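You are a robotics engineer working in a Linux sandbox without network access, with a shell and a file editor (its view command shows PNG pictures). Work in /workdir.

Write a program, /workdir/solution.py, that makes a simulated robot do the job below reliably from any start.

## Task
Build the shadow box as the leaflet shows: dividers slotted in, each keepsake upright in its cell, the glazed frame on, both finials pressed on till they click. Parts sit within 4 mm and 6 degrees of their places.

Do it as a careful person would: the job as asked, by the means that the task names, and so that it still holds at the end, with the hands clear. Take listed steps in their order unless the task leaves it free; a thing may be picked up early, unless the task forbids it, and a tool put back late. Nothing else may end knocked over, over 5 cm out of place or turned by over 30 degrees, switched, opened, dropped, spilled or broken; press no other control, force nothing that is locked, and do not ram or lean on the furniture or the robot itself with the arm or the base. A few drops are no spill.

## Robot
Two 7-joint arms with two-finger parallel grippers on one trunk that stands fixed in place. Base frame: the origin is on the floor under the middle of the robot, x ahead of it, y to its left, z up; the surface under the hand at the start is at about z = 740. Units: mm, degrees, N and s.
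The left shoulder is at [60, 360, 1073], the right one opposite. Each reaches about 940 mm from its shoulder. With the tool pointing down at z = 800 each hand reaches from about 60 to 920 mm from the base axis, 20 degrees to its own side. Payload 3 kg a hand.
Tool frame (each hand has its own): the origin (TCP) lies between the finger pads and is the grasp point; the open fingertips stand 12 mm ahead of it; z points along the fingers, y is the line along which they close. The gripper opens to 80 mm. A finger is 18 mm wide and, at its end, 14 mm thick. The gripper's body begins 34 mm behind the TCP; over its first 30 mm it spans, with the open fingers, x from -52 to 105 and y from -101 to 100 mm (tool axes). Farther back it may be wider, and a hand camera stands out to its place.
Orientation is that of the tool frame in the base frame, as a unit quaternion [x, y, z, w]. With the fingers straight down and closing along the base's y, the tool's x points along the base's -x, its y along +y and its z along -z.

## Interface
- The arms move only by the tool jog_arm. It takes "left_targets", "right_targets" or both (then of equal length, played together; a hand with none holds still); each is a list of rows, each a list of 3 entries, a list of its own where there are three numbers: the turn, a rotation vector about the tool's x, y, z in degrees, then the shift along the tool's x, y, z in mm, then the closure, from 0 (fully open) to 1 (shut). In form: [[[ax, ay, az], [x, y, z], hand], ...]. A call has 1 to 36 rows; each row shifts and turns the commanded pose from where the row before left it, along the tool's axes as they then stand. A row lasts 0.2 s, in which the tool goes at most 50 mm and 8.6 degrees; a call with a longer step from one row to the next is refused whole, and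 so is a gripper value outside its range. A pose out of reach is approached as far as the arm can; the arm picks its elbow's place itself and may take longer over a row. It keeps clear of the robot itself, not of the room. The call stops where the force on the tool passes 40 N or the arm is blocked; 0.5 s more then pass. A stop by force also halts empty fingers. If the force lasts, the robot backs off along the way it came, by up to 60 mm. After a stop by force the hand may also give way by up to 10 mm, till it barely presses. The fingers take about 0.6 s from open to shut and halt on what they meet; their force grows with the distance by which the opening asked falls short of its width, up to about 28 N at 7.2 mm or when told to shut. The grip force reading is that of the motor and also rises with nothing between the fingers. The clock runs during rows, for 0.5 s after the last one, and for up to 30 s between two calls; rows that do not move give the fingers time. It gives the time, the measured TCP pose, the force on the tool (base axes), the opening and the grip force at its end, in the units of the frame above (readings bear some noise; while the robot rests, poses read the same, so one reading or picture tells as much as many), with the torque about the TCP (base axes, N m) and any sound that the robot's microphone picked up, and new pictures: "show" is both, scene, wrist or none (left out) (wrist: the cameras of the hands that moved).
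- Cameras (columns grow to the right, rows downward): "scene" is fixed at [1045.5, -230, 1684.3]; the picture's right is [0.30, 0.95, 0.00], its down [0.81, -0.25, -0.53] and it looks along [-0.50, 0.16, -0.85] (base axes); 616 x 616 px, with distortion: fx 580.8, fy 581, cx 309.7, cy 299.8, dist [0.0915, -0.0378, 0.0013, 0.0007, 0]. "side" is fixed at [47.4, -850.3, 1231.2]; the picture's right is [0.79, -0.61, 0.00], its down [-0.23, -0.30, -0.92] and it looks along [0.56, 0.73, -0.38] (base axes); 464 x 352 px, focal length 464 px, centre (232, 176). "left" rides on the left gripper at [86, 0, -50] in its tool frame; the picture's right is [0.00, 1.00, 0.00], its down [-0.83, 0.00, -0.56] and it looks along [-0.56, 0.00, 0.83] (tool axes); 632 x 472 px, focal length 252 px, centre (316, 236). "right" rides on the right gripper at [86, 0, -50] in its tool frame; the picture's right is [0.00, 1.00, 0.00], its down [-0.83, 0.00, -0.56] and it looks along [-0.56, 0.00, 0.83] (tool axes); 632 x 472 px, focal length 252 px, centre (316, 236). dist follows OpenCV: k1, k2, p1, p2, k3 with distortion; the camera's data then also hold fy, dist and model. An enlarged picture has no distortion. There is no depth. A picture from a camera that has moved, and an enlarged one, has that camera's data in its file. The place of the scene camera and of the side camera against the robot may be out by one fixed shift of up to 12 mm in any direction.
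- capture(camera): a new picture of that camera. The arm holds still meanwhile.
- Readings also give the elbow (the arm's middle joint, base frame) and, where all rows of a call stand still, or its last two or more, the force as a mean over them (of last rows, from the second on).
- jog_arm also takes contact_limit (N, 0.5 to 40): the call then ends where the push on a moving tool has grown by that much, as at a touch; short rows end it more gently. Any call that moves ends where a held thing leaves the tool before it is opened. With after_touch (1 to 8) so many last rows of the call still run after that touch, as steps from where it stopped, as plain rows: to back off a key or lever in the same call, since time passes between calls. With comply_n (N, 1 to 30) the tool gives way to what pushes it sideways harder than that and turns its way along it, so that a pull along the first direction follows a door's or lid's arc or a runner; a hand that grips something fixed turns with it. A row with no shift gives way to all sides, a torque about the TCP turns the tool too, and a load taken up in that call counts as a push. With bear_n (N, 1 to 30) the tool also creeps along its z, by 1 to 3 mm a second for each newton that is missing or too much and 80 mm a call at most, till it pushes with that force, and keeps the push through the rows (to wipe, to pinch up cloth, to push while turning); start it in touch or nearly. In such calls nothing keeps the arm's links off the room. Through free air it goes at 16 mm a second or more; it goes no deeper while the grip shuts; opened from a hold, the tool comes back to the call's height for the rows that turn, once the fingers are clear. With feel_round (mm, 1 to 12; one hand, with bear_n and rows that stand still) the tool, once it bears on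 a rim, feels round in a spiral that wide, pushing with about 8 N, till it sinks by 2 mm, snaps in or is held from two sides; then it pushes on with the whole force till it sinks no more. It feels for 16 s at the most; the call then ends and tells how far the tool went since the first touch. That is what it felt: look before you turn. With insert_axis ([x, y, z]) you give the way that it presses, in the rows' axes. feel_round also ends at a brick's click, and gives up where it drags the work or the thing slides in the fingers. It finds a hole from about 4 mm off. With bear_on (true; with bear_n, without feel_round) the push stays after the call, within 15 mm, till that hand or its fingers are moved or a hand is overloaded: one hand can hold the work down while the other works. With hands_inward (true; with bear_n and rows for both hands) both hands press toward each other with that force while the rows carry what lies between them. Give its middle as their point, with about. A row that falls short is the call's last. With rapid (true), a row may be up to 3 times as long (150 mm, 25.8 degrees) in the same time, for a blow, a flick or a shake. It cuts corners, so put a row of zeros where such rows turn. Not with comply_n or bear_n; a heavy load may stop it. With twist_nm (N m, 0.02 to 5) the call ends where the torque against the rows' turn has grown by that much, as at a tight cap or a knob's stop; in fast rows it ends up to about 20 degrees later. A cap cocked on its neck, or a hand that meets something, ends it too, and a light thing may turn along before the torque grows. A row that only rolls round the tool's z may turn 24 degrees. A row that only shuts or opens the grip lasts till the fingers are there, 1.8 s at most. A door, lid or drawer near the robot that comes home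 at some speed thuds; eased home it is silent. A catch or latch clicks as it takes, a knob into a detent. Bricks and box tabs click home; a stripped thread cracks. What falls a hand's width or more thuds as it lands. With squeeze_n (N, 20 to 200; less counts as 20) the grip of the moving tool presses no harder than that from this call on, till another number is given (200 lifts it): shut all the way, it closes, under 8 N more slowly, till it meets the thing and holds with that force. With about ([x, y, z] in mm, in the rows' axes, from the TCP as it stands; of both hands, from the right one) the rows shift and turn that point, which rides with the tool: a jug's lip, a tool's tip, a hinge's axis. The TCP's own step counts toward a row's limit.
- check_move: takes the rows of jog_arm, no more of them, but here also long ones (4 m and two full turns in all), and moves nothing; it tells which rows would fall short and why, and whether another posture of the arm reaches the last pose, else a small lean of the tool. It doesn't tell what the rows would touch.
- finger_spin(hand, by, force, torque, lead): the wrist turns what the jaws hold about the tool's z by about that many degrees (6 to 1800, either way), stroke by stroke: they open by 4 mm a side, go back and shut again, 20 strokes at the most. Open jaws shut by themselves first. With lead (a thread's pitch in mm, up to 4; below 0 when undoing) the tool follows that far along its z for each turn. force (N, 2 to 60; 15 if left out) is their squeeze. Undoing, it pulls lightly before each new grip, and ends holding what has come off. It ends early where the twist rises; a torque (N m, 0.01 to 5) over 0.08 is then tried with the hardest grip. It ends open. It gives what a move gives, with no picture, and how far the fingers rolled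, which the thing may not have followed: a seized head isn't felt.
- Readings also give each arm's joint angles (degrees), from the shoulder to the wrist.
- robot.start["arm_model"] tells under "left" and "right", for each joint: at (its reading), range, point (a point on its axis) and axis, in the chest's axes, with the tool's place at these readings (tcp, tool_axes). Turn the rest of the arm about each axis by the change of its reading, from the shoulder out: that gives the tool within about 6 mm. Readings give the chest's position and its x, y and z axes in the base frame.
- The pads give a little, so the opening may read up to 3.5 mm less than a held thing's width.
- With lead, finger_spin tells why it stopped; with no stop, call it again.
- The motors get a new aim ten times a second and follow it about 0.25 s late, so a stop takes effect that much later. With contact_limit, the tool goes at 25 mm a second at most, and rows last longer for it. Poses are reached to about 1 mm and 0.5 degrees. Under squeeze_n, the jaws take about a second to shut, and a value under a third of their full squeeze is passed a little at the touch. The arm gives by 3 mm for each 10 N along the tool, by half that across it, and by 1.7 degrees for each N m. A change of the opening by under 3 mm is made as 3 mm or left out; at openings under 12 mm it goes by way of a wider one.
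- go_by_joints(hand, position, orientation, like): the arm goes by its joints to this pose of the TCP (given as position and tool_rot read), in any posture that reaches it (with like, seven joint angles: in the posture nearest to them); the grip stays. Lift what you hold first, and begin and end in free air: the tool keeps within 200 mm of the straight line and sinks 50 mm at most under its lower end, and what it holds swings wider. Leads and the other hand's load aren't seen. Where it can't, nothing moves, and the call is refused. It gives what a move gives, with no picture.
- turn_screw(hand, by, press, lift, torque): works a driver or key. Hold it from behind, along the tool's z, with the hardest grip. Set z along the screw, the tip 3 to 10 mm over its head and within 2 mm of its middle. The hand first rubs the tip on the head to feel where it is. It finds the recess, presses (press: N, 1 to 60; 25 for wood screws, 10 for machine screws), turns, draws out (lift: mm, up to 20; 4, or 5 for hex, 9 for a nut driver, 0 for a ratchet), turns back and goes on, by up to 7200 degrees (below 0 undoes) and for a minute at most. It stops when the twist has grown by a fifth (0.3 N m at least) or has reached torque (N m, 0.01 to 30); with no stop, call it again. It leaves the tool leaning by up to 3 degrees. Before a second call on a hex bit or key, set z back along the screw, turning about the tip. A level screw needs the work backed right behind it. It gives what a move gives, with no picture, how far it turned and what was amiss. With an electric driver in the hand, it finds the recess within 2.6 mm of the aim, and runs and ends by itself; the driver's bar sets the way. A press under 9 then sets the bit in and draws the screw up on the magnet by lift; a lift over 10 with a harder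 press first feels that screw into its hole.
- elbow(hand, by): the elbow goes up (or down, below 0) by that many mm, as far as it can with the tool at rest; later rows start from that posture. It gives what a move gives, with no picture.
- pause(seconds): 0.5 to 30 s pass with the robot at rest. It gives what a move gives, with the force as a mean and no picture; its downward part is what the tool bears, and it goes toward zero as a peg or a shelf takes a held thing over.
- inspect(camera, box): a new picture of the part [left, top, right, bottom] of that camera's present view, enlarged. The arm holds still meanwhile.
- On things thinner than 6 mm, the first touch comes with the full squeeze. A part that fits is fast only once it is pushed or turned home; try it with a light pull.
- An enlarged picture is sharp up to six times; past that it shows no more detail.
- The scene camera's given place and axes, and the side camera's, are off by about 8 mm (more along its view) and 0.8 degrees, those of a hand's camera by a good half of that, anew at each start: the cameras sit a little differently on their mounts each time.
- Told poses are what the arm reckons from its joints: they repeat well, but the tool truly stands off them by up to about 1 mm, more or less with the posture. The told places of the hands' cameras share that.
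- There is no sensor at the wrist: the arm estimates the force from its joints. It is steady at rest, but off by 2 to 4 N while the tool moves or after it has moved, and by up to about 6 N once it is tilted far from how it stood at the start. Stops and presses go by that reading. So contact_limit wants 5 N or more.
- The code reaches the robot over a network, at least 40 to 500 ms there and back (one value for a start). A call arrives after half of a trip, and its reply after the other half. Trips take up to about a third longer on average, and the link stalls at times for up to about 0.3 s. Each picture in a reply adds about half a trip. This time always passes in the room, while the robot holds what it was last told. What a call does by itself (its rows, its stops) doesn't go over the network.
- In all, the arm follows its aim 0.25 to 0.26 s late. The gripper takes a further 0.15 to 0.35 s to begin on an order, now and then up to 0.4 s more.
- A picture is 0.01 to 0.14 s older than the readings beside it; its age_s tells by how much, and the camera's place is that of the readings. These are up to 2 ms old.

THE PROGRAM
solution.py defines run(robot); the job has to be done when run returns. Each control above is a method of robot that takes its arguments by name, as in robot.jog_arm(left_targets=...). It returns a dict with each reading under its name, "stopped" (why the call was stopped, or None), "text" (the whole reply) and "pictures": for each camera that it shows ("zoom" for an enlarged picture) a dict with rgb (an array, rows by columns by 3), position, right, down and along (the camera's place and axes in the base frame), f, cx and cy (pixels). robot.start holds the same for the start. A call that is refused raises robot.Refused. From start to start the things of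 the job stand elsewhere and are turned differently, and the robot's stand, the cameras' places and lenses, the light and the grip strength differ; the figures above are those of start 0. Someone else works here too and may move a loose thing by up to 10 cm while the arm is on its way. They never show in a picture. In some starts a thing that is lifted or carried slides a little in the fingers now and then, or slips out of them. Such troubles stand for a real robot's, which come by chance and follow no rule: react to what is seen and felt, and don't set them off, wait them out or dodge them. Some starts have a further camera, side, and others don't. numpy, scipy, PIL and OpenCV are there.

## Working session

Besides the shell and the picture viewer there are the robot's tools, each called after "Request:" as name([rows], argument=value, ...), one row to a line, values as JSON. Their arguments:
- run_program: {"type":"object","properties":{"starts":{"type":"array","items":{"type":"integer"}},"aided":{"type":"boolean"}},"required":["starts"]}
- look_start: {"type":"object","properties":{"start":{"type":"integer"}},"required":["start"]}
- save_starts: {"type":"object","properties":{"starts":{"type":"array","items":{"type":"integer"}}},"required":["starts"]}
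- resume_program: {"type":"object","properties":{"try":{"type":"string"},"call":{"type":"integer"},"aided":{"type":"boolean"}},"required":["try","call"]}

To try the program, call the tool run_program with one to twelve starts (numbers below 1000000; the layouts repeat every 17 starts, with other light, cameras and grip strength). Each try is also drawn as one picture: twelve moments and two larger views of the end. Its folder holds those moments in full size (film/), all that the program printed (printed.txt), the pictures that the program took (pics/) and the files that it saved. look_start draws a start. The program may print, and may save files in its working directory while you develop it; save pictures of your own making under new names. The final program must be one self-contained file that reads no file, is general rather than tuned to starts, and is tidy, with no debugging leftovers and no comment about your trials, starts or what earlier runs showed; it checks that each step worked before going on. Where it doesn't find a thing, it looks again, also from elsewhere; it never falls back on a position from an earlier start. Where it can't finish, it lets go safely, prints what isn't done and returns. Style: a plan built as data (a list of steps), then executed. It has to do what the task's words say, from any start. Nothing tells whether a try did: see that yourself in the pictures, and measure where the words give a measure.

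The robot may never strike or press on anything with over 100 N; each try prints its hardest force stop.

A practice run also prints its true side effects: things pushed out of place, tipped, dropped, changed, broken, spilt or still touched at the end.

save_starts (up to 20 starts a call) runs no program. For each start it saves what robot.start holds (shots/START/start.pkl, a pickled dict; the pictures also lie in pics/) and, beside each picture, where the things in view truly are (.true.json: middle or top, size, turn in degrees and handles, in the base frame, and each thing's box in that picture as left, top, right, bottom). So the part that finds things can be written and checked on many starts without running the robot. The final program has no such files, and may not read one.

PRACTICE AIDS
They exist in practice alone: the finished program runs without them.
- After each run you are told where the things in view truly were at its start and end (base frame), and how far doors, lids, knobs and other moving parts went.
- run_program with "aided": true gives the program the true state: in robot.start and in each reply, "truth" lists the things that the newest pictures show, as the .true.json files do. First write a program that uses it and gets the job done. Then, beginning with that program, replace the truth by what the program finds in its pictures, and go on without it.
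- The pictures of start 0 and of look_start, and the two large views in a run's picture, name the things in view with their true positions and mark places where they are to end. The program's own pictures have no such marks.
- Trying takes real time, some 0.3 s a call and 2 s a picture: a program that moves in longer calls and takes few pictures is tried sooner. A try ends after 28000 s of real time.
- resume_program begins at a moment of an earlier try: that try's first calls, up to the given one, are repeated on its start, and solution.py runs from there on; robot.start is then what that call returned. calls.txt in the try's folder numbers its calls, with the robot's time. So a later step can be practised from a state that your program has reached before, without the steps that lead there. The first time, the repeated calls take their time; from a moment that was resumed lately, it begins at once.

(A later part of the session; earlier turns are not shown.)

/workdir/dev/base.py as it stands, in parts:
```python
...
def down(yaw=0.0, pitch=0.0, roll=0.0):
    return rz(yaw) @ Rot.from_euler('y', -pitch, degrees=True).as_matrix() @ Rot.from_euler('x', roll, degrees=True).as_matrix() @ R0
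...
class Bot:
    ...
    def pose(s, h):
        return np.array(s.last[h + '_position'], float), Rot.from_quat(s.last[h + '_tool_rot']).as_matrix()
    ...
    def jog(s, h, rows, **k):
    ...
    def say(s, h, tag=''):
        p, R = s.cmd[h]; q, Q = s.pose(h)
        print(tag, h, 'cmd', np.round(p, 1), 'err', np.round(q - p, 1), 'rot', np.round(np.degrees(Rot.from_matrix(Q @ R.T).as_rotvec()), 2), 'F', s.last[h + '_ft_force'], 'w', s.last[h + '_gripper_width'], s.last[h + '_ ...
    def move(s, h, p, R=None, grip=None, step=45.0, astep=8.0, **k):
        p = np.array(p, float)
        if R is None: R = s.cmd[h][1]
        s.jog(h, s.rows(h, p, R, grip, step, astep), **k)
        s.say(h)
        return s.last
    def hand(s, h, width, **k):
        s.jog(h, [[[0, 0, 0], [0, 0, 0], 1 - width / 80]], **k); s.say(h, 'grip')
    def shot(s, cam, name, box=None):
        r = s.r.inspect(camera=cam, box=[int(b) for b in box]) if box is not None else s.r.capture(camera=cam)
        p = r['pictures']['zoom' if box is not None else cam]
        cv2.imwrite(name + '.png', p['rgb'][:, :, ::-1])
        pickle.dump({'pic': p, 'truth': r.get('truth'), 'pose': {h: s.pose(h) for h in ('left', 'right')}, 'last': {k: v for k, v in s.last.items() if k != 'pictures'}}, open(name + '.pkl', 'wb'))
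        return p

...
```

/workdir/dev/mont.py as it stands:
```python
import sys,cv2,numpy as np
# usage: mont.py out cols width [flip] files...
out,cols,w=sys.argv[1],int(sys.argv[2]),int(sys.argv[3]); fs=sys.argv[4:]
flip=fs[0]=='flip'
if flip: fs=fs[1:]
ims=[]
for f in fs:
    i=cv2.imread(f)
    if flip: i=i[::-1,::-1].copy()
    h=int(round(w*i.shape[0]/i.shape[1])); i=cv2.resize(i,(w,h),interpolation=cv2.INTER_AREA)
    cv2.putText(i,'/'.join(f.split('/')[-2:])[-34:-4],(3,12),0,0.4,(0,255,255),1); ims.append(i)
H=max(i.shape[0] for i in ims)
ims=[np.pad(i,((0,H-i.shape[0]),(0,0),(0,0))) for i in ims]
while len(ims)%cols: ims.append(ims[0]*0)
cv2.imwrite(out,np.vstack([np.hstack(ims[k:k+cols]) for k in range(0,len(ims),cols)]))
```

View /workdir/start0/pics/000_scene.png

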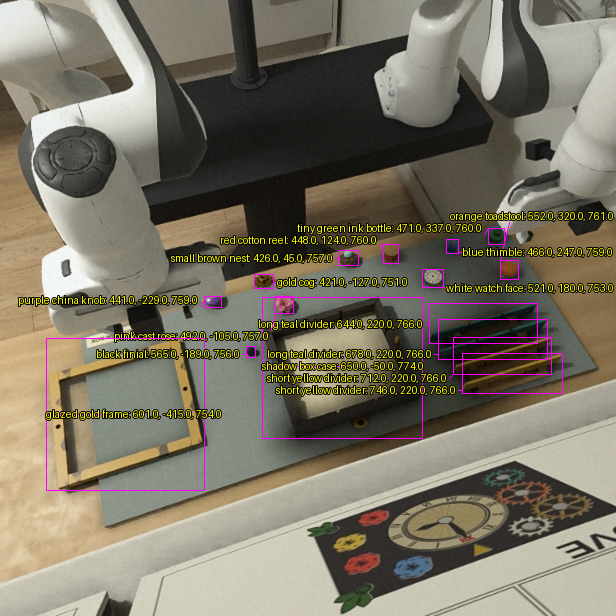

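```bash
cd /workdir && ls runs/009_start1 runs/008_start1 runs/006_start1 runs/004_start1 runs/002_start1 runs/003_start1 view | head -300; cat runs/009_start1/printed.txt | cut -c1-260 | tail -60
```

```text
runs/002_start1:
calls.txt
case.pkl
case.png
casez.pkl
casez.png
film
film.png
leaf.pkl
leaf.png
leafz0.pkl
leafz0.png
leafz1.pkl
leafz1.png
leafz2.pkl
leafz2.png
leafz3.pkl
leafz3.png
pics
printed.txt
solution.py

runs/003_start1:
bottle_side.pkl
bottle_side.png
bottle_top.pkl
bottle_top.png
calls.txt
cog_side.pkl
cog_side.png
cog_top.pkl
cog_top.png
face_side.pkl
face_side.png
face_top.pkl
face_top.png
film
film.png
finial_side.pkl
finial_side.png
finial_top.pkl
finial_top.png
frame0.pkl
frame0.png
frame1.pkl
frame1.png
frame1z.pkl
frame1z.png
hole.pkl
hole.png
knob_side.pkl
knob_side.png
knob_top.pkl
knob_top.png
nest_side.pkl
nest_side.png
nest_top.pkl
nest_top.png
peg.pkl
peg.png
pics
printed.txt
rack0.pkl
rack0.png
rack0z.pkl
rack0z.png
rack1.pkl
rack1.png
rack1z.pkl
rack1z.png
rack2.pkl
rack2.png
rack2z.pkl
rack2z.png
reel_side.pkl
reel_side.png
reel_top.pkl
reel_top.png
rose_side.pkl
rose_side.png
rose_top.pkl
rose_top.png
solution.py
thimble_side.pkl
thimble_side.png
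thimble_top.pkl
thimble_top.png
toadstool_side.pkl
toadstool_side.png
toadstool_top.pkl
toadstool_top.png

runs/004_start1:
cal_left0.pkl
cal_left0.png
cal_left1.pkl
cal_left1.png
cal_left2.pkl
cal_left2.png
cal_left3.pkl
cal_left3.png
cal_left4.pkl
cal_left4.png
cal_left5.pkl
cal_left5.png
cal_left6.pkl
cal_left6.png
cal_right0.pkl
cal_right0.png
cal_right1.pkl
cal_right1.png
cal_right2.pkl
cal_right2.png
cal_right3.pkl
cal_right3.png
cal_right4.pkl
cal_right4.png
cal_right5.pkl
cal_right5.png
cal_right6.pkl
cal_right6.png
calls.txt
calz_left0.pkl
calz_left0.png
calz_left1.pkl
calz_left1.png
calz_left2.pkl
calz_left2.png
calz_left3.pkl
calz_left3.png
calz_left4.pkl
calz_left4.png
calz_left5.pkl
calz_left5.png
calz_left6.pkl
calz_left6.png
calz_right0.pkl
calz_right0.png
calz_right1.pkl
calz_right1.png
calz_right2.pkl
calz_right2.png
calz_right3.pkl
calz_right3.png
calz_right4.pkl
calz_right4.png
calz_right5.pkl
calz_right5.png
calz_right6.pkl
calz_right6.png
film
film.png
g0.pkl
g0.png
g1.pkl
g1.png
g2.pkl
g2.png
pics
printed.txt
solution.py

runs/006_start1:
bottle_side.pkl
bottle_side.png
calls.txt
cog_side.pkl
cog_side.png
face_side.pkl
face_side.png
film
film.png
finial_side.pkl
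finial_side.png
framehole.pkl
framehole.png
frametop.pkl
frametop.png
knob_side.pkl
knob_side.png
nest_side.pkl
nest_side.png
pics
printed.txt
racktop.pkl
racktop.png
reel_side.pkl
reel_side.png
rose_side.pkl
rose_side.png
slots_far.pkl
slots_far.png
slots_side.pkl
slots_side.png
slots_top.pkl
slots_top.png
solution.py
teal.pkl
teal.png
teal2.pkl
teal2.png
teal3.pkl
teal3.png
thimble_side.pkl
thimble_side.png
toadstool_side.pkl
toadstool_side.png

runs/008_start1:
calls.txt
film
film.png
grid.pkl
grid.png
held_bottle.pkl
held_bottle.png
held_cog.pkl
held_cog.png
held_face.pkl
held_face.png
held_knob.pkl
held_knob.png
held_nest.pkl
held_nest.png
held_reel.pkl
held_reel.png
held_rose.pkl
held_rose.png
held_thimble.pkl
held_thimble.png
held_toadstool.pkl
held_toadstool.png
pics
printed.txt
solution.py

runs/009_start1:
calls.txt
f0.pkl
f0.png
f1.pkl
f1.png
f2.pkl
f2.png
f3.pkl
f3.png
film
film.png
fin0.pkl
fin0.png
fin1.pkl
fin1.png
grid.pkl
grid.png
pics
printed.txt
solution.py

view:
a.png
b.png
scenes0.png
scenes1.png
scenes2.png
TRUTH [('glazed gold frame', [610.0, -275.0, 783.0], -90.0, 0)]
 right cmd [ 519.  -275.   834.3] err [-0.2  0.4 -0.6] rot [-0.08  0.24 -0.  ] F [0.6, 0.9, -2.4] w 15.6 30.3 t 260.6
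still right cmd [ 519.  -275.   834.3] err [-0.2  0.5 -0.6] rot [-0.08  0.24 -0.  ] F [0.5, 1.0, -2.2] w 15.6 30.0 t 261.9
TRUTH [('glazed gold frame', [610.0, -274.0, 823.0], -90.0, 0)]
 right cmd [500.    0.  834.3] err [-0.6 -0.7  0. ] rot [ 0.08 -0.08 -0.08] F [-1.3, 0.2, -1.8] w 15.6 30.2 t 265.4
still right cmd [500.    0.  834.3] err [-0.7 -0.7  0.2] rot [ 0.08 -0.08 -0.08] F [-1.2, 0.3, -2.3] w 15.6 29.9 t 266.6
TRUTH [('shadow box case', [600.0, 0.0, 774.0], -90.0, 0), ('glazed gold frame', [590.0, 0.0, 824.0], -90.0, 0)]
 left cmd [480. 300. 830.] err [-0.6  1.9  0.1] rot [-0.02  0.09  0.07] F [0.5, -0.3, -0.8] w 80.0 0.1 t 271.0
 right cmd [500.    0.  822.3] err [-0.5 -0.3 -0.1] rot [ 0.08 -0.08 -0.08] F [-0.3, -0.7, -2.2] w 15.6 29.7 t 271.9
still right cmd [500.    0.  822.3] err [-0.6 -0.4 -0.1] rot [ 0.08 -0.08 -0.08] F [-0.2, -0.7, -2.3] w 15.6 30.1 t 273.1
   >> ["stopped in row 10 (right hand): the force on the tool changed by as much as was asked; the commanded pose now lies on the row's line, as far along as "]
 right cmd [499.8   0.2 798. ] err [0. 0. 0.] rot [0. 0. 0.] F [0.2, -0.8, 0.5] w 15.6 29.4 t 276.0
still right cmd [499.8   0.2 798. ] err [ 0.  -0.1  0. ] rot [0. 0. 0.] F [-0.1, -0.5, 0.5] w 15.6 30.4 t 277.3
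TRUTH [('shadow box case', [600.0, 0.0, 774.0], -90.0, 0), ('glazed gold frame', [591.0, 0.0, 788.0], -90.0, 0)]
grip right cmd [499.8   0.2 798. ] err [0. 0. 0.] rot [0. 0. 0.] F [0.2, -0.5, 0.4] w 25.6 0.1 t 278.6
 right cmd [499.8   0.2 878. ] err [ 0.2 -0.8  0. ] rot [ 0.08  0.24 -0.08] F [-0.9, 0.3, 0.4] w 25.6 0.0 t 279.6
TRUTH [('shadow box case', [600.0, 0.0, 774.0], -90.0, 0), ('glazed gold frame', [591.0, 0.0, 788.0], -90.0, 0)]
 left cmd [450. 450. 950.] err [-0.5  2.5  0.3] rot [ 0.23 -0.    0.34] F [1.6, -2.2, 0.2] w 80.0 0.0 t 282.8
 right cmd [453.  17. 850.] err [-0.3 -0.4  0.9] rot [-0.    0.23 -0.11] F [0.0, -0.6, -0.6] w 29.6 0.0 t 285.8
 right cmd [453.  17. 785.] err [-0.3 -0.5  0.3] rot [-0.    0.23  0.11] F [-1.6, 0.1, -0.3] w 29.6 0.0 t 286.8
TRUTH [('black finial', [453.0, 17.0, 756.0], -131.0, 0), ('black finial', [403.0, -52.0, 756.0], 52.0, 0)]
 right cmd [453.  17. 763.] err [-0.7 -0.4  0.9] rot [-0.    0.23  0.11] F [-0.9, 0.4, 0.3] w 29.6 0.1 t 288.4
still right cmd [453.  17. 763.] err [-0.7 -0.4  1. ] rot [-0.    0.23  0.11] F [-0.9, 0.4, 0.3] w 29.6 0.0 t 289.2
grip right cmd [453.  17. 763.] err [-0.7 -0.4  1. ] rot [-0.    0.23  0.11] F [-0.9, 0.4, 0.2] w 14.0 30.2 t 290.4
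 right cmd [453.  17. 850.] err [ 0.1 -0.4 -0.2] rot [-0.11  0.34  0.11] F [1.0, 0.1, -1.4] w 14.0 30.0 t 291.4
 right cmd [ 591. -103.  850.] err [ 0.4 -0.3  0.7] rot [-0.    0.23  0.11] F [-1.4, 0.4, -0.5] w 14.0 29.9 t 293.0
 right cmd [ 591. -103.  821.] err [ 0.3 -0.5  0.6] rot [-0.    0.23  0.11] F [-1.4, -0.8, 0.8] w 14.0 29.8 t 293.8
still right cmd [ 591. -103.  821.] err [ 0.2 -0.5  0.2] rot [-0.    0.23  0.11] F [-1.1, -0.7, 0.6] w 14.0 29.8 t 294.6
   >> ["stopped in row 7 (right hand): the force on the tool changed by as much as was asked; the commanded pose now lies on the row's line, as far along as t"]
 right cmd [ 590.5 -103.3  811.4] err [0. 0. 0.] rot [0. 0. 0.] F [-2.1, 0.5, 2.1] w 14.0 30.0 t 296.7
still right cmd [ 590.5 -103.3  811.4] err [0.1 0.  0. ] rot [0. 0. 0.] F [-2.3, 0.3, 2.2] w 14.0 29.9 t 297.5
   >> ["stopped in row 4 (right hand): the force on the tool changed by as much as was asked; the commanded pose now lies on the row's line, as far along as t"]
 right cmd [ 590.7 -103.1  811.4] err [0. 0. 0.] rot [0. 0. 0.] F [-2.4, 0.2, 3.7] w 14.0 29.7 t 299.2
still right cmd [ 590.7 -103.1  811.4] err [0. 0. 0.] rot [0. 0. 0.] F [-2.0, 0.5, 3.3] w 14.0 30.1 t 300.0
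 right cmd [ 591. -103.  804.] err [-0.  -0.1  7. ] rot [0. 0. 0.] F [-9.5, -2.0, 17.6] w 14.0 29.9 t 301.4
still right cmd [ 591. -103.  804.] err [0.5 0.1 6.5] rot [ 0.   -0.11  0.  ] F [-7.3, -2.4, 16.1] w 14.0 30.5 t 302.2
grip right cmd [ 591. -103.  804.] err [0.4 0.1 6.9] rot [0. 0. 0.] F [-2.1, 0.1, 1.0] w 25.8 0.1 t 304.3
 right cmd [ 591. -103.  860.] err [ 0.6 -0.4 -0.4] rot [-0.11 -0.    0.  ] F [-1.0, -0.7, 0.1] w 25.8 0.0 t 305.3
TRUTH [('glazed gold frame', [590.0, 1.0, 788.0], -90.0, 0), ('black finial', [592.0, -103.0, 804.0], -131.0, 0), ('black finial', [403.0, -52.0, 756.0], 52.0, 0)]
 right cmd [403. -52. 850.] err [ 0.  -0.2 -0.4] rot [-0.   -0.23  0.  ] F [0.8, 0.4, 0.4] w 29.8 0.1 t 307.2
 right cmd [403. -52. 785.] err [ 0.6 -0.1 -0.5] rot [0. 0. 0.] F [0.5, -0.3, -0.3] w 29.8 0.0 t 308.2
TRUTH [('black finial', [592.0, -103.0, 804.0], -131.0, 0), ('black finial', [403.0, -52.0, 756.0], 52.0, 0)]
 right cmd [403. -52. 763.] err [ 0.4 -0.6 -0.5] rot [-0.   -0.11  0.  ] F [0.3, 1.2, 0.7] w 29.8 0.1 t 309.8
still right cmd [403. -52. 763.] err [ 0.3 -0.5 -0.3] rot [-0.   -0.11  0.  ] F [0.2, 1.3, 0.7] w 29.8 0.1 t 310.6
grip right cmd [403. -52. 763.] err [ 0.3 -0.6 -0.3] rot [-0.   -0.11  0.  ] F [0.3, 1.3, 0.7] w 14.0 29.9 t 311.8
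 right cmd [403. -52. 850.] err [ 0.2 -0.2 -0.9] rot [0. 0. 0.] F [-0.3, 2.0, -1.9] w 14.0 29.7 t 312.8
 right cmd [591. 103. 850.] err [ 0.3  0.5 -0.3] rot [ 0.11 -0.11 -0.  ] F [0.2, 0.3, -0.3] w 14.0 29.8 t 314.6
 right cmd [591. 103. 821.] err [-0.2 -0.3  0.1] rot [ 0.11 -0.11 -0.  ] F [0.6, -1.1, 0.0] w 14.0 30.6 t 315.4
still right cmd [591. 103. 821.] err [-0.3 -0.6 -0.6] rot [-0.   -0.11  0.  ] F [0.8, -1.1, 0.3] w 14.0 29.9 t 316.2
   >> ["stopped in row 9 (right hand): the force on the tool changed by as much as was asked; the commanded pose now lies on the row's line, as far along as t"]
 right cmd [590.9 103.4 809.8] err [0. 0. 0.] rot [0. 0. 0.] F [-0.2, 0.3, 1.3] w 14.0 30.3 t 318.8
still right cmd [590.9 103.4 809.8] err [0.  0.1 0. ] rot [0. 0. 0.] F [-0.2, 0.3, 1.1] w 14.0 30.1 t 319.6
 right cmd [591. 103. 804.] err [0.1 0.5 5.5] rot [ 0.23 -0.11  0.11] F [-3.9, -0.4, 10.9] w 14.0 29.6 t 320.8
still right cmd [591. 103. 804.] err [0.2 0.5 5.5] rot [ 0.23 -0.11  0.11] F [-3.8, -0.4, 11.2] w 14.0 29.7 t 321.6
 right cmd [591. 103. 804.] err [0.3 0.5 5.5] rot [ 0.23 -0.11  0.11] F [-3.6, -0.3, 11.2] w 14.0 30.1 t 322.4
still right cmd [591. 103. 804.] err [0.3 0.5 5.5] rot [ 0.23 -0.11  0.11] F [-3.4, -0.3, 11.2] w 14.0 30.3 t 323.2
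grip right cmd [591. 103. 804.] err [0.2 0.3 5.7] rot [ 0.23 -0.11  0.11] F [0.4, 1.2, 0.3] w 26.0 0.1 t 324.9
 right cmd [591. 103. 860.] err [ 0.1 -1.  -1.1] rot [0.23 0.   0.11] F [0.4, -0.1, -0.7] w 26.0 0.1 t 325.9
TRUTH [('glazed gold frame', [590.0, 2.0, 788.0], -90.0, 0), ('black finial', [592.0, -103.0, 804.0], -131.0, 0), ('black finial', [590.0, 103.0, 804.0], 52.0, 0)]
 right cmd [640.   0. 900.] err [ 0.1 -0.9 -0.7] rot [ 0.02 -0.04  0.11] F [0.6, 0.0, -0.9] w 26.0 0.1 t 327.6
```

```bash
cd /workdir && python3 dev/mont.py view/a.png 2 632 runs/009_start1/grid.png runs/009_start1/f3.png runs/009_start1/fin0.png runs/009_start1/f2.png; tail -30 runs/009_start1/calls.txt | cut -c1-200; ls runs/009_start1/film
```

```text
247 297.5 s jog_arm
248 299.2 s jog_arm
249 300.0 s jog_arm
250 301.4 s jog_arm
251 302.2 s jog_arm
252 304.3 s jog_arm
253 305.3 s jog_arm
254 305.4 s capture
255 307.2 s jog_arm
256 308.2 s jog_arm
257 308.3 s capture
258 309.8 s jog_arm
259 310.6 s jog_arm
260 311.8 s jog_arm
261 312.8 s jog_arm
262 314.6 s jog_arm
263 315.4 s jog_arm
264 316.2 s jog_arm
265 316.3 s inspect
266 318.8 s jog_arm
267 319.6 s jog_arm
268 320.8 s jog_arm
269 321.6 s jog_arm
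270 322.4 s jog_arm
271 323.2 s jog_arm
272 324.9 s jog_arm
273 325.9 s jog_arm
274 325.9 s capture
275 327.6 s jog_arm
276 327.6 s inspect
00_70s.png
01_83s.png
02_100s.png
03_111s.png
04_132s.png
05_150s.png
06_177s.png
07_199s.png
08_234s.png
09_261s.png
10_307s.png
11_328s.png
```

View /workdir/view/a.png

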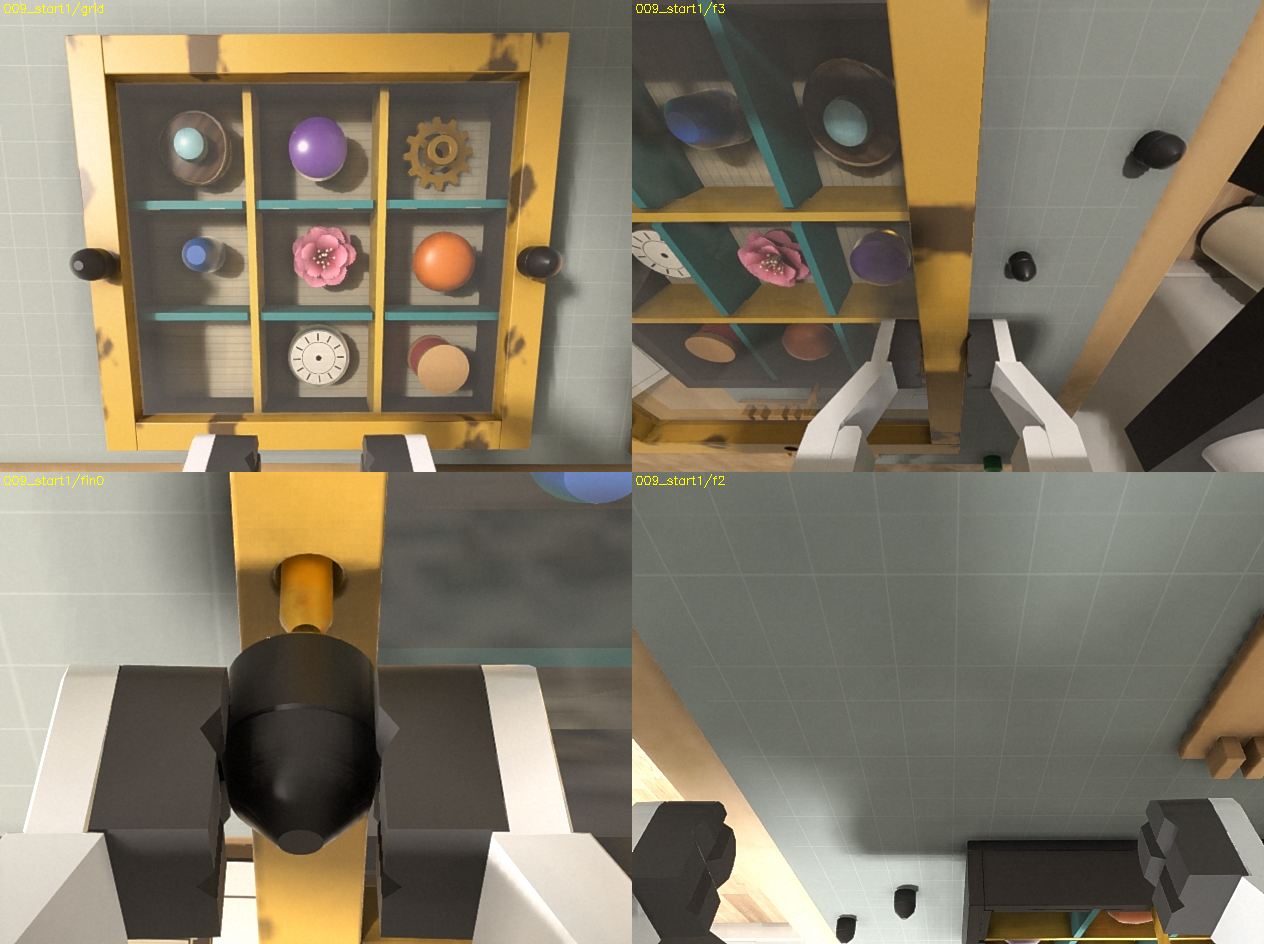

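```bash
cd /workdir && cat > dev/e8.py <<'EOF'
def TR(b, cam, key=None):
    print('TRUTH', [(t['name'].split()[-1], t['centre'], t['yaw'], t['tilt']) for t in b.r.capture(camera=cam)['truth'] if key is None or any(k in t['name'] for k in key)])
def still(b, h, n=1, **k):
    b.jog(h, [[[0, 0, 0], [0, 0, 0], b.grip[h]]] * n, **k); b.say(h, 'still')
def run(robot):
    b = Bot(robot); h = 'right'; b.grip[h] = 1 - 26 / 80
    TR(b, h)
    for i in range(2):
        robot.pause(seconds=30); TR(b, h)
    for k, (x, y) in enumerate([(592, -103), (590, 103)]):
        b.move(h, [x, y, 860], down(), grip=1.0)
        b.move(h, [x, y, 830]); still(b, h, 3)
        b.shot(h, f'top{k}', [236, 270, 396, 390])
        b.move(h, [x, y, 818], step=2, contact_limit=5); still(b, h, 3)
        for j in range(8):
            b.move(h, b.cmd[h][0] - [0, 0, 1.5]); print(b.last['text'][-300:] if 'click' in b.last['text'] else '', list(b.last.keys()) if j == 0 and k == 0 else '')
            if b.last[h + '_ft_force'][2] > 30: break
        TR(b, h)
        b.move(h, [x, y, 860]); TR(b, h)
    b.move(h, [640, 0, 900], down(0, -25)); TR(b, h)
EOF
cat dev/base.py dev/e8.py > solution.py
```

```text
(no output)
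```

Request:
resume_program(try="runs/009_start1", call=275, aided=true)

```text
start 1: the program ran to its end; ended at 421 s after 41 calls; force stops 0; side effects: none; picture: runs/010_start1/film.png
truly, at the start (base frame, mm): shadow box case middle [599.0, 0.0, 774.0], turned -90.0 degrees; long teal divider middle [594.0, 270.0, 766.0], turned -90.0 degrees; short yellow divider middle [662.0, 270.0, 766.0], turned -90.0 degrees; long teal divider middle [628.0, 270.0, 766.0], turned -90.0 degrees; short yellow divider middle [696.0, 270.0, 766.0], turned -90.0 degrees; red cotton reel middle [440.0, -70.0, 760.0], turned -90.0 degrees; white watch face middle [478.0, 160.0, 753.0], turned -177.0 degrees; tiny green ink bottle middle [465.0, 394.0, 760.0], turned -85.0 degrees; orange toadstool middle [467.0, 349.0, 761.0], turned -180.0 degrees; pink cast rose middle [450.0, -300.0, 757.0], turned -153.0 degrees; blue thimble middle [389.0, 28.0, 759.0], turned -169.0 degrees; gold cog middle [378.0, -136.0, 752.0], turned -122.0 degrees; purple china knob middle [404.0, -210.0, 759.0], turned -6.0 degrees; small brown nest middle [402.0, 116.0, 760.0], turned 145.0 degrees; glazed gold frame middle [610.0, -275.0, 754.0], turned -90.0 degrees; black finial middle [453.0, 17.0, 756.0], turned -131.0 degrees
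truly, at the end (base frame, mm): shadow box case middle [601.0, 1.0, 774.0], turned -90.0 degrees; long teal divider middle [620.0, 2.0, 767.0], turned -90.0 degrees; short yellow divider middle [592.0, -32.0, 767.0], turned 1.0 degrees; long teal divider middle [563.0, 1.0, 767.0], turned -90.0 degrees; short yellow divider middle [591.0, 34.0, 767.0], turned 0.0 degrees; red cotton reel middle [650.0, 71.0, 766.0], turned -90.0 degrees; white watch face middle [648.0, 2.0, 759.0], turned -177.0 degrees; tiny green ink bottle middle [435.0, 389.0, 760.0], turned -90.0 degrees; orange toadstool middle [592.0, 70.0, 767.0], turned -89.0 degrees; pink cast rose middle [590.0, 5.0, 763.0], turned -153.0 degrees; blue thimble middle [589.0, -63.0, 765.0], turned -168.0 degrees; gold cog middle [533.0, 68.0, 760.0], turned -123.0 degrees; purple china knob middle [534.0, 2.0, 765.0], turned -6.0 degrees; small brown nest middle [533.0, -64.0, 766.0], turned 144.0 degrees; glazed gold frame middle [591.0, 2.0, 788.0], turned -90.0 degrees; black finial middle [592.0, -102.0, 803.0], turned -131.0 degrees
0.23  0.  ] F [-4.5, -2.5, 15.0] w 0.0 23.3 t 417.5
 
 right cmd [590.4 103.4 812.7] err [ 0.1  0.9 10.5] rot [ 0.34 -0.23  0.  ] F [-4.5, -1.8, 18.3] w 0.0 22.9 t 418.3
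 
TRUTH [('case', [601.0, 1.0, 774.0], -90.0, 0), ('divider', [620.0, 2.0, 767.0], -90.0, 0), ('divider', [592.0, -32.0, 767.0], 1.0, 0), ('divider', [563.0, 1.0, 767.0], -90.0, 0), ('divider', [591.0, 34.0, 767.0], 0.0, 0), ('reel', [650.0, 71.0, 766.0], -90.0, 0), ('face', [648.0, 2.0, 759.0], -177.0, 0), ('bottle', [435.0, 389.0, 760.0], -90.0, 0), ('toadstool', [592.0, 70.0, 767.0], -89.0, 0), ('rose', [590.0, 5.0, 763.0], -153.0, 0), ('thimble', [589.0, -63.0, 765.0], -168.0, 0), ('cog', [533.0, 68.0, 760.0], -123.0, 0), ('knob', [534.0, 2.0, 765.0], -6.0, 0), ('nest', [533.0, -64.0, 766.0], 144.0, 0), ('frame', [591.0, 2.0, 788.0], -90.0, 0), ('finial', [592.0, -102.0, 803.0], -131.0, 0)]
 right cmd [590. 103. 860.] err [-0.2 -0.6 -0.9] rot [-0.11  0.   -0.  ] F [-0.1, 0.2, 0.3] w 0.0 22.9 t 419.4
TRUTH [('case', [601.0, 1.0, 774.0], -90.0, 0), ('divider', [620.0, 2.0, 767.0], -90.0, 0), ('divider', [592.0, -32.0, 767.0], 1.0, 0), ('divider', [563.0, 1.0, 767.0], -90.0, 0), ('divider', [591.0, 34.0, 767.0], 0.0, 0), ('reel', [650.0, 71.0, 766.0], -90.0, 0), ('face', [648.0, 2.0, 759.0], -177.0, 0), ('bottle', [435.0, 389.0, 760.0], -90.0, 0), ('toadstool', [592.0, 70.0, 767.0], -89.0, 0), ('rose', [590.0, 5.0, 763.0], -153.0, 0), ('thimble', [589.0, -63.0, 765.0], -168.0, 0), ('cog', [533.0, 68.0, 760.0], -123.0, 0), ('knob', [534.0, 2.0, 765.0], -6.0, 0), ('nest', [533.0, -64.0, 766.0], 144.0, 0), ('frame', [591.0, 2.0, 788.0], -90.0, 0), ('finial', [592.0, -102.0, 803.0], -131.0, 0)]
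 right cmd [640.  -0. 900.] err [-1.  -0.6 -0.2] rot [ 0.14 -0.04  0.09] F [-0.8, 0.1, 0.3] w 0.0 23.4 t 421.1
TRUTH [('case', [601.0, 1.0, 774.0], -90.0, 0), ('divider', [620.0, 2.0, 767.0], -90.0, 0), ('divider', [592.0, -32.0, 767.0], 1.0, 0), ('divider', [563.0, 1.0, 767.0], -90.0, 0), ('divider', [591.0, 34.0, 767.0], 0.0, 0), ('reel', [650.0, 71.0, 766.0], -90.0, 0), ('face', [648.0, 2.0, 759.0], -177.0, 0), ('bottle', [435.0, 389.0, 760.0], -90.0, 0), ('toadstool', [592.0, 70.0, 767.0], -89.0, 0), ('rose', [590.0, 5.0, 763.0], -153.0, 0), ('thimble', [589.0, -63.0, 765.0], -168.0, 0), ('cog', [533.0, 68.0, 760.0], -123.0, 0), ('knob', [534.0, 2.0, 765.0], -6.0, 0), ('nest', [533.0, -64.0, 766.0], 144.0, 0), ('frame', [591.0, 2.0, 788.0], -90.0, 0), ('finial', [592.0, -102.0, 803.0], -131.0, 0)]
```

```bash
cd /workdir && python3 - <<'EOF'
import re
for l in open('runs/010_start1/printed.txt'):
    l=l.rstrip()
    if not l.strip(): continue
    if l.startswith('TRUTH'):
        T=eval(l[6:]); print('T',' '.join(f"{n[:4]}{[int(v) for v in c]}" for n,c,y,t in T if n not in('divider','bottle')))
    else: print(l[:420])
EOF
python3 dev/mont.py view/a.png 2 632 runs/010_start1/top0.png runs/010_start1/top1.png
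```

```text
T case[601, 1, 774] reel[650, 70, 766] face[648, 2, 759] toad[592, 70, 767] rose[590, 5, 763] thim[588, -63, 765] cog[533, 68, 760] knob[534, 1, 765] nest[532, -64, 766] fram[590, 2, 788] fini[592, -103, 804]
T case[601, 1, 774] reel[650, 70, 766] face[648, 2, 759] toad[592, 70, 767] rose[590, 5, 763] thim[588, -63, 765] cog[533, 68, 760] knob[534, 1, 765] nest[532, -64, 766] fram[590, 2, 788] fini[592, -103, 804]
T case[601, 1, 774] reel[650, 70, 766] face[648, 2, 759] toad[592, 70, 767] rose[590, 5, 763] thim[588, -63, 765] cog[533, 68, 760] knob[534, 1, 765] nest[532, -64, 766] fram[590, 2, 788] fini[592, -103, 804]
 right cmd [ 592. -103.  860.] err [ 0.3  0.8 -0.3] rot [-0.11  0.46 -0.  ] F [-0.6, 0.1, 0.0] w 0.0 23.1 t 391.3
 right cmd [ 592. -103.  830.] err [0.3 0.4 0.7] rot [-0.11  0.34 -0.  ] F [-1.4, -0.7, -0.4] w 0.0 23.3 t 392.9
still right cmd [ 592. -103.  830.] err [0.3 0.4 0.6] rot [-0.11  0.34 -0.  ] F [-1.3, -0.6, -0.4] w 0.0 24.0 t 394.1
   >> ["stopped in row 6 (right hand): the force on the tool changed by as much as was asked; the commanded pose now lies on the row's line, as far along as t"]
 right cmd [ 592.5 -102.8  824.7] err [0. 0. 0.] rot [0. 0. 0.] F [-0.7, -1.5, -0.7] w 0.0 23.2 t 396.0
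still right cmd [ 592.5 -102.8  824.7] err [-0.1  0.   0. ] rot [0. 0. 0.] F [-0.5, -1.5, -0.9] w 0.0 23.2 t 397.2
 right cmd [ 592.5 -102.8  823.2] err [-0.5  0.3  1.3] rot [ 0.  0. -0.] F [-0.2, -2.3, 2.0] w 0.0 23.5 t 398.0
 ['stopped', 'text', 'time_s', 'left_position', 'left_tool_rot', 'left_ft_force', 'left_ft_torque', 'left_gripper_width', 'left_finger_force', 'left_joint angles', 'left_elbow', 'right_position', 'right_tool_rot', 'right_ft_force', 'right_ft_torque', 'right_gripper_width', 'right_finger_force', 'right_joint angles', 'right_elbow', "right joints allow a turn about the tool's z of", 'chest position', 'chest axes', 'sto
 right cmd [ 592.5 -102.8  821.7] err [-0.1  0.4  2.7] rot [ 0.  0. -0.] F [-1.4, -2.7, 4.4] w 0.0 23.1 t 398.8
 right cmd [ 592.5 -102.8  820.2] err [0.1 0.1 4.2] rot [ 0.11 -0.11 -0.  ] F [-1.6, -1.6, 6.0] w 0.0 23.5 t 399.6
 right cmd [ 592.5 -102.8  818.7] err [0.1 0.3 5.5] rot [ 0.11 -0.23 -0.  ] F [-1.6, -2.5, 10.1] w 0.0 23.7 t 400.4
 right cmd [ 592.5 -102.8  817.2] err [0.5 0.3 6.9] rot [ 0.11 -0.23 -0.  ] F [-2.3, -2.7, 12.3] w 0.0 23.1 t 401.2
 right cmd [ 592.5 -102.8  815.7] err [0.8 0.5 8.2] rot [ 0.11 -0.34  0.  ] F [-1.8, -2.9, 13.4] w 0.0 23.4 t 402.1
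   >> ['heard: snap']
 right cmd [ 592.5 -102.8  814.2] err [0.3 0.3 9.2] rot [ 0.11 -0.23 -0.  ] F [-3.5, -3.6, 16.6] w 0.0 23.4 t 402.9
 right cmd [ 592.5 -102.8  812.7] err [ 0.3  0.3 10.7] rot [ 0.23 -0.34 -0.  ] F [-4.7, -4.3, 20.6] w 0.0 23.2 t 403.7
T case[601, 1, 774] reel[650, 71, 766] face[648, 2, 759] toad[592, 70, 767] rose[590, 5, 763] thim[589, -63, 765] cog[533, 68, 760] knob[534, 1, 765] nest[533, -64, 766] fram[590, 1, 788] fini[592, -102, 803]
 right cmd [ 592. -103.  860.] err [-0.7 -0.1 -1. ] rot [ 0.    0.11 -0.  ] F [-0.3, 0.0, -1.5] w 0.0 22.8 t 404.9
T case[601, 1, 774] reel[650, 71, 766] face[648, 2, 759] toad[592, 70, 767] rose[590, 5, 763] thim[589, -63, 765] cog[533, 68, 760] knob[534, 1, 765] nest[533, -64, 766] fram[590, 2, 788] fini[592, -102, 803]
 right cmd [590. 103. 860.] err [-0. -0.  0.] rot [-0.34 -0.11 -0.23] F [0.3, -0.7, -0.7] w 0.0 23.1 t 406.6
 right cmd [590. 103. 830.] err [ 0.1  0.  -0.2] rot [ 0.   -0.11 -0.23] F [-0.5, -0.6, -0.4] w 0.0 23.4 t 407.5
still right cmd [590. 103. 830.] err [ 0.  -0.1 -0.2] rot [ 0.   -0.11 -0.23] F [-0.5, -0.5, -0.5] w 0.0 23.5 t 408.8
   >> ["stopped in row 6 (right hand): the force on the tool changed by as much as was asked; the commanded pose now lies on the row's line, as far along as t"]
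 right cmd [590.4 103.4 824.7] err [0. 0. 0.] rot [0. 0. 0.] F [-1.0, 0.7, 0.3] w 0.0 23.2 t 410.7
still right cmd [590.4 103.4 824.7] err [-0.1  0.   0. ] rot [0. 0. 0.] F [-1.0, 0.6, 0.3] w 0.0 23.4 t 411.9
 right cmd [590.4 103.4 823.2] err [ 0.  -0.2  1.4] rot [ 0.   -0.11 -0.11] F [-0.8, 0.0, 3.1] w 0.0 22.8 t 412.7
 right cmd [590.4 103.4 821.7] err [0.3 0.1 2.8] rot [ 0.   -0.11 -0.11] F [-1.0, -0.2, 4.7] w 0.0 23.5 t 413.4
 right cmd [590.4 103.4 820.2] err [-0.1  0.1  4.2] rot [ 0.11 -0.23 -0.11] F [-0.1, 0.2, 6.3] w 0.0 23.5 t 414.3
 right cmd [590.4 103.4 818.7] err [0.3 0.2 5.5] rot [ 0.23 -0.23  0.  ] F [-0.8, 0.2, 9.4] w 0.0 22.9 t 415.1
 right cmd [590.4 103.4 817.2] err [0.  0.7 6.8] rot [ 0.23 -0.23 -0.11] F [-0.5, 0.0, 10.8] w 0.0 23.1 t 415.9
   >> ['heard: snap']
 right cmd [590.4 103.4 815.7] err [0.1 1.  7.6] rot [ 0.23 -0.23  0.  ] F [-4.0, -1.8, 13.2] w 0.0 22.9 t 416.7
 right cmd [590.4 103.4 814.2] err [0.2 1.1 9. ] rot [ 0.23 -0.23  0.  ] F [-4.5, -2.5, 15.0] w 0.0 23.3 t 417.5
 right cmd [590.4 103.4 812.7] err [ 0.1  0.9 10.5] rot [ 0.34 -0.23  0.  ] F [-4.5, -1.8, 18.3] w 0.0 22.9 t 418.3
T case[601, 1, 774] reel[650, 71, 766] face[648, 2, 759] toad[592, 70, 767] rose[590, 5, 763] thim[589, -63, 765] cog[533, 68, 760] knob[534, 2, 765] nest[533, -64, 766] fram[591, 2, 788] fini[592, -102, 803]
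 right cmd [590. 103. 860.] err [-0.2 -0.6 -0.9] rot [-0.11  0.   -0.  ] F [-0.1, 0.2, 0.3] w 0.0 22.9 t 419.4
T case[601, 1, 774] reel[650, 71, 766] face[648, 2, 759] toad[592, 70, 767] rose[590, 5, 763] thim[589, -63, 765] cog[533, 68, 760] knob[534, 2, 765] nest[533, -64, 766] fram[591, 2, 788] fini[592, -102, 803]
 right cmd [640.  -0. 900.] err [-1.  -0.6 -0.2] rot [ 0.14 -0.04  0.09] F [-0.8, 0.1, 0.3] w 0.0 23.4 t 421.1
T case[601, 1, 774] reel[650, 71, 766] face[648, 2, 759] toad[592, 70, 767] rose[590, 5, 763] thim[589, -63, 765] cog[533, 68, 760] knob[534, 2, 765] nest[533, -64, 766] fram[591, 2, 788] fini[592, -102, 803]
```

View /workdir/view/a.png

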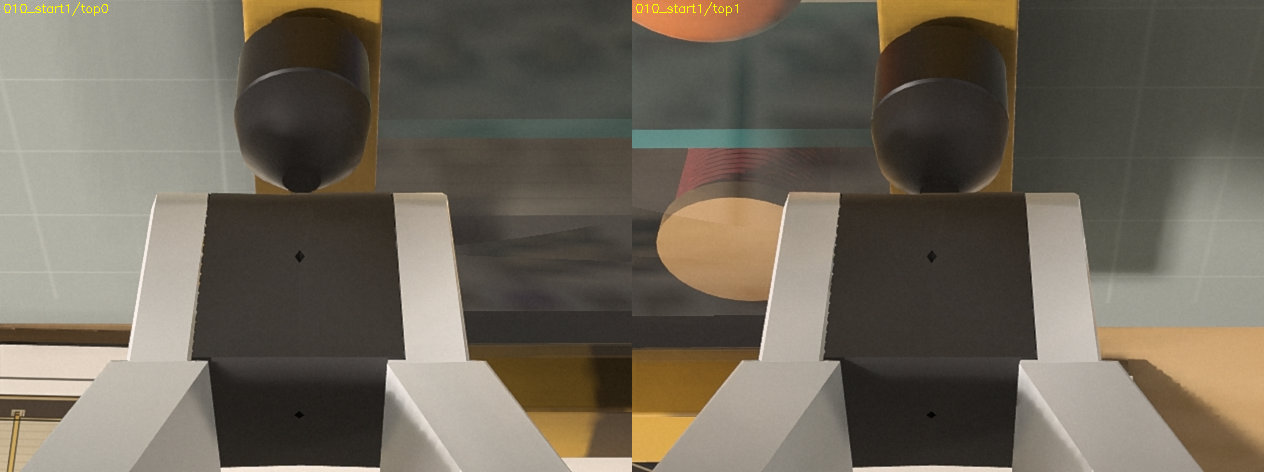

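```bash
cd /workdir && cat > dev/e9.py <<'EOF'
def TR(b, cam='scene', tag=''):
    T = {}
    for c in ('scene', 'right'):
        for t in b.r.capture(camera=c)['truth']:
            if 'divider' not in t['name'] and 'bottle' not in t['name']: T.setdefault(t['name'].split()[-1][:4], [int(v) for v in t['centre']])
    print('T', tag, ' '.join(f'{k}{T[k]}' for k in sorted(T)))
def still(b, h, n=1, **k):
    b.jog(h, [[[0, 0, 0], [0, 0, 0], b.grip[h]]] * n, **k); b.say(h, 'still')
def run(robot):
    b = Bot(robot); h = 'right'
    TR(b, tag='begin')
    b.move('left', [450, 450, 950], down())
    b.move(h, [440, -150, 850], down(), grip=1.0)
    for p in ([440, -150, 762], [499, 50, 795], [591, -103 , 814]):
        b.move(h, [p[0], p[1], 850]); b.move(h, [p[0], p[1], p[2] + 5]); still(b, h, 2)
        b.move(h, [p[0], p[1], p[2] - 6], step=1, contact_limit=5); still(b, h, 2)
        b.move(h, [p[0], p[1], 850])
    TR(b, tag='touched')
    b.move(h, [519, -275, 850], down(90), grip=1 - 28 / 80)
    b.move(h, [519, -275, 780]); still(b, h, 3)
    b.move(h, [519, -275, 755], step=3, contact_limit=6); still(b, h)
    b.move(h, b.cmd[h][0] + [0, 0, 1.5]); still(b, h, 3)
    z0 = b.pose(h)[0][2]
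    b.hand(h, 0)
    b.move(h, [519, -275, z0 + 70], step=10)
    b.move(h, [500, 0, z0 + 70], step=20)
    b.move(h, [500, 0, z0 + 58], step=20); still(b, h, 3); TR(b, tag='over')
    b.move(h, [500, 0, z0 + 29], step=3, contact_limit=8); still(b, h, 3)
    TR(b, tag='on')
    b.hand(h, 26); TR(b, tag='opened')
    b.move(h, b.cmd[h][0] + [0, 0, 80]); TR(b, tag='up')
    for k, (xy, py) in enumerate([((453, 17), -103), ((403, -52), 103)]):
        b.move(h, [*xy, 850], down(), grip=1 - 30 / 80)
        b.move(h, [*xy, 785])
        b.move(h, [*xy, 748 + 3 + 12], step=10, contact_limit=8); still(b, h)
        b.hand(h, 0)
        b.move(h, [*xy, 850]); b.move(h, [591, py, 850]); b.move(h, [591, py, 801 + 15 + 5]); still(b, h)
        TR(b, tag='fin over')
        b.move(h, [591, py, 792 + 15 - 3], step=2, contact_limit=5); still(b, h)
        TR(b, tag='fin on')
        for f in (10, 18, 26):
            still(b, h, 3, bear_n=f, comply_n=2)
            TR(b, tag=f'bear {f}')
            if 'snap' in b.last['text']: break
        b.hand(h, 26)
        b.move(h, [591, py, 860]); TR(b, tag='released')
    b.move(h, [640, 0, 900], down(0, -25)); TR(b, tag='end')
EOF
cat dev/base.py dev/e9.py > solution.py
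```

```text
(no output)
```

Request:
resume_program(try="runs/008_start1", call=203, aided=true)

```text
start 1: the program ran to its end; ended at 343 s after 104 calls; force stops 1, the hardest at 40 N; side effects: none; picture: runs/011_start1/film.png
truly, at the start (base frame, mm): shadow box case middle [599.0, 0.0, 774.0], turned -90.0 degrees; long teal divider middle [594.0, 270.0, 766.0], turned -90.0 degrees; short yellow divider middle [662.0, 270.0, 766.0], turned -90.0 degrees; long teal divider middle [628.0, 270.0, 766.0], turned -90.0 degrees; short yellow divider middle [696.0, 270.0, 766.0], turned -90.0 degrees; red cotton reel middle [440.0, -70.0, 760.0], turned -90.0 degrees; white watch face middle [478.0, 160.0, 753.0], turned -177.0 degrees; tiny green ink bottle middle [465.0, 394.0, 760.0], turned -85.0 degrees; orange toadstool middle [467.0, 349.0, 761.0], turned -180.0 degrees; pink cast rose middle [450.0, -300.0, 757.0], turned -153.0 degrees; blue thimble middle [389.0, 28.0, 759.0], turned -169.0 degrees; gold cog middle [378.0, -136.0, 752.0], turned -122.0 degrees; purple china knob middle [404.0, -210.0, 759.0], turned -6.0 degrees; small brown nest middle [402.0, 116.0, 760.0], turned 145.0 degrees; glazed gold frame middle [610.0, -275.0, 754.0], turned -90.0 degrees; black finial middle [453.0, 17.0, 756.0], turned -131.0 degrees
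truly, at the end (base frame, mm): shadow box case middle [600.0, 0.0, 774.0], turned -90.0 degrees; long teal divider middle [620.0, 0.0, 767.0], turned -90.0 degrees; short yellow divider middle [591.0, -33.0, 767.0], turned 0.0 degrees; long teal divider middle [561.0, 0.0, 767.0], turned -90.0 degrees; short yellow divider middle [591.0, 33.0, 767.0], turned 0.0 degrees; red cotton reel middle [649.0, 66.0, 766.0], turned -89.0 degrees; white watch face middle [650.0, 0.0, 759.0], turned -176.0 degrees; tiny green ink bottle middle [435.0, 389.0, 760.0], turned -90.0 degrees; orange toadstool middle [591.0, 68.0, 767.0], turned -89.0 degrees; pink cast rose middle [590.0, 3.0, 763.0], turned -153.0 degrees; blue thimble middle [591.0, -66.0, 765.0], turned -166.0 degrees; gold cog middle [533.0, 67.0, 760.0], turned -123.0 degrees; purple china knob middle [533.0, 1.0, 765.0], turned -6.0 degrees; small brown nest middle [534.0, -67.0, 766.0], turned 145.0 degrees; glazed gold frame middle [591.0, 0.0, 788.0], turned -90.0 degrees; black finial middle [591.0, -103.0, 803.0], turned -131.0 degrees
-103, 803] fram[591, 0, 788] knob[533, 0, 765] nest[534, -67, 766] reel[649, 66, 766] rose[590, 3, 763] thim[591, -66, 765] toad[591, 68, 767]
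   >> ["stopped in row 7 (right hand): the force on the tool changed by as much as was asked; the commanded pose now lies on the row's line, as far along as t"]
 right cmd [591.4 103.3 813.1] err [0. 0. 0.] rot [0. 0. 0.] F [-0.7, -1.0, 1.2] w 14.0 30.1 t 332.0
still right cmd [591.4 103.3 813.1] err [0. 0. 0.] rot [0. 0. 0.] F [-0.7, -0.9, 0.9] w 14.0 30.1 t 332.8
T fin on case[600, 0, 774] cog[533, 67, 760] face[650, 0, 759] fini[591, -103, 803] fram[591, 0, 788] knob[533, 0, 765] nest[534, -67, 766] reel[649, 66, 766] rose[590, 3, 763] thim[591, -66, 765] toad[591, 68, 767]
still right cmd [591.4 103.3 813.1] err [ 0.6  0.7 -0.1] rot [ 0.23 -0.23  0.  ] F [-1.0, -2.4, 10.3] w 14.0 29.8 t 334.3
T bear 10 case[600, 0, 774] cog[533, 67, 760] face[650, 0, 759] fini[591, -103, 803] fram[591, 0, 788] knob[533, 1, 765] nest[534, -67, 766] reel[649, 66, 766] rose[590, 3, 763] thim[591, -66, 765] toad[591, 68, 767]
still right cmd [591.4 103.3 813.1] err [ 0.9  0.8 -0.5] rot [ 0.23 -0.34  0.  ] F [-2.1, -2.8, 16.6] w 14.0 30.1 t 335.8
T bear 18 case[600, 0, 774] cog[533, 67, 760] face[650, 0, 759] fini[591, -103, 803] fram[592, 0, 788] knob[533, 1, 765] nest[534, -67, 766] reel[649, 66, 766] rose[590, 3, 763] thim[591, -66, 765] toad[591, 68, 767]
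still right cmd [591.4 103.3 813.1] err [ 3.   1.3 -4.7] rot [ 0.46 -0.57 -0.11] F [4.4, 0.2, 18.3] w 13.6 29.8 t 337.3
T bear 26 case[600, 0, 774] cog[533, 67, 760] face[650, 0, 759] fini[591, -103, 803] fram[592, 0, 788] knob[533, 1, 765] nest[534, -67, 766] reel[649, 66, 766] rose[590, 3, 763] thim[591, -66, 765] toad[591, 68, 767]
grip right cmd [591.4 103.3 813.1] err [ 2.9  1.2 -4.7] rot [ 0.46 -0.57 -0.11] F [-0.3, -0.7, -0.2] w 25.6 0.1 t 339.4
 right cmd [589.7 102.1 842.6] err [0. 0. 0.] rot [0. 0. 0.] F [-1.3, 0.6, 0.0] w 25.6 0.0 t 340.5
T released case[600, 0, 774] cog[533, 67, 760] face[650, 0, 759] fini[591, -103, 803] fram[591, 0, 788] knob[533, 1, 765] nest[534, -67, 766] reel[649, 66, 766] rose[590, 3, 763] thim[591, -66, 765] toad[591, 68, 767]
 right cmd [640.  -0. 900.] err [0.1 1.  0.9] rot [-0.09 -0.04  0.14] F [0.2, 1.2, -0.5] w 25.6 0.1 t 342.2
T end case[600, 0, 774] cog[533, 67, 760] face[650, 0, 759] fini[591, -103, 803] fram[591, 0, 788] knob[533, 1, 765] nest[534, -67, 766] reel[649, 66, 766] rose[590, 3, 763] thim[591, -66, 765] toad[591, 68, 767]
```

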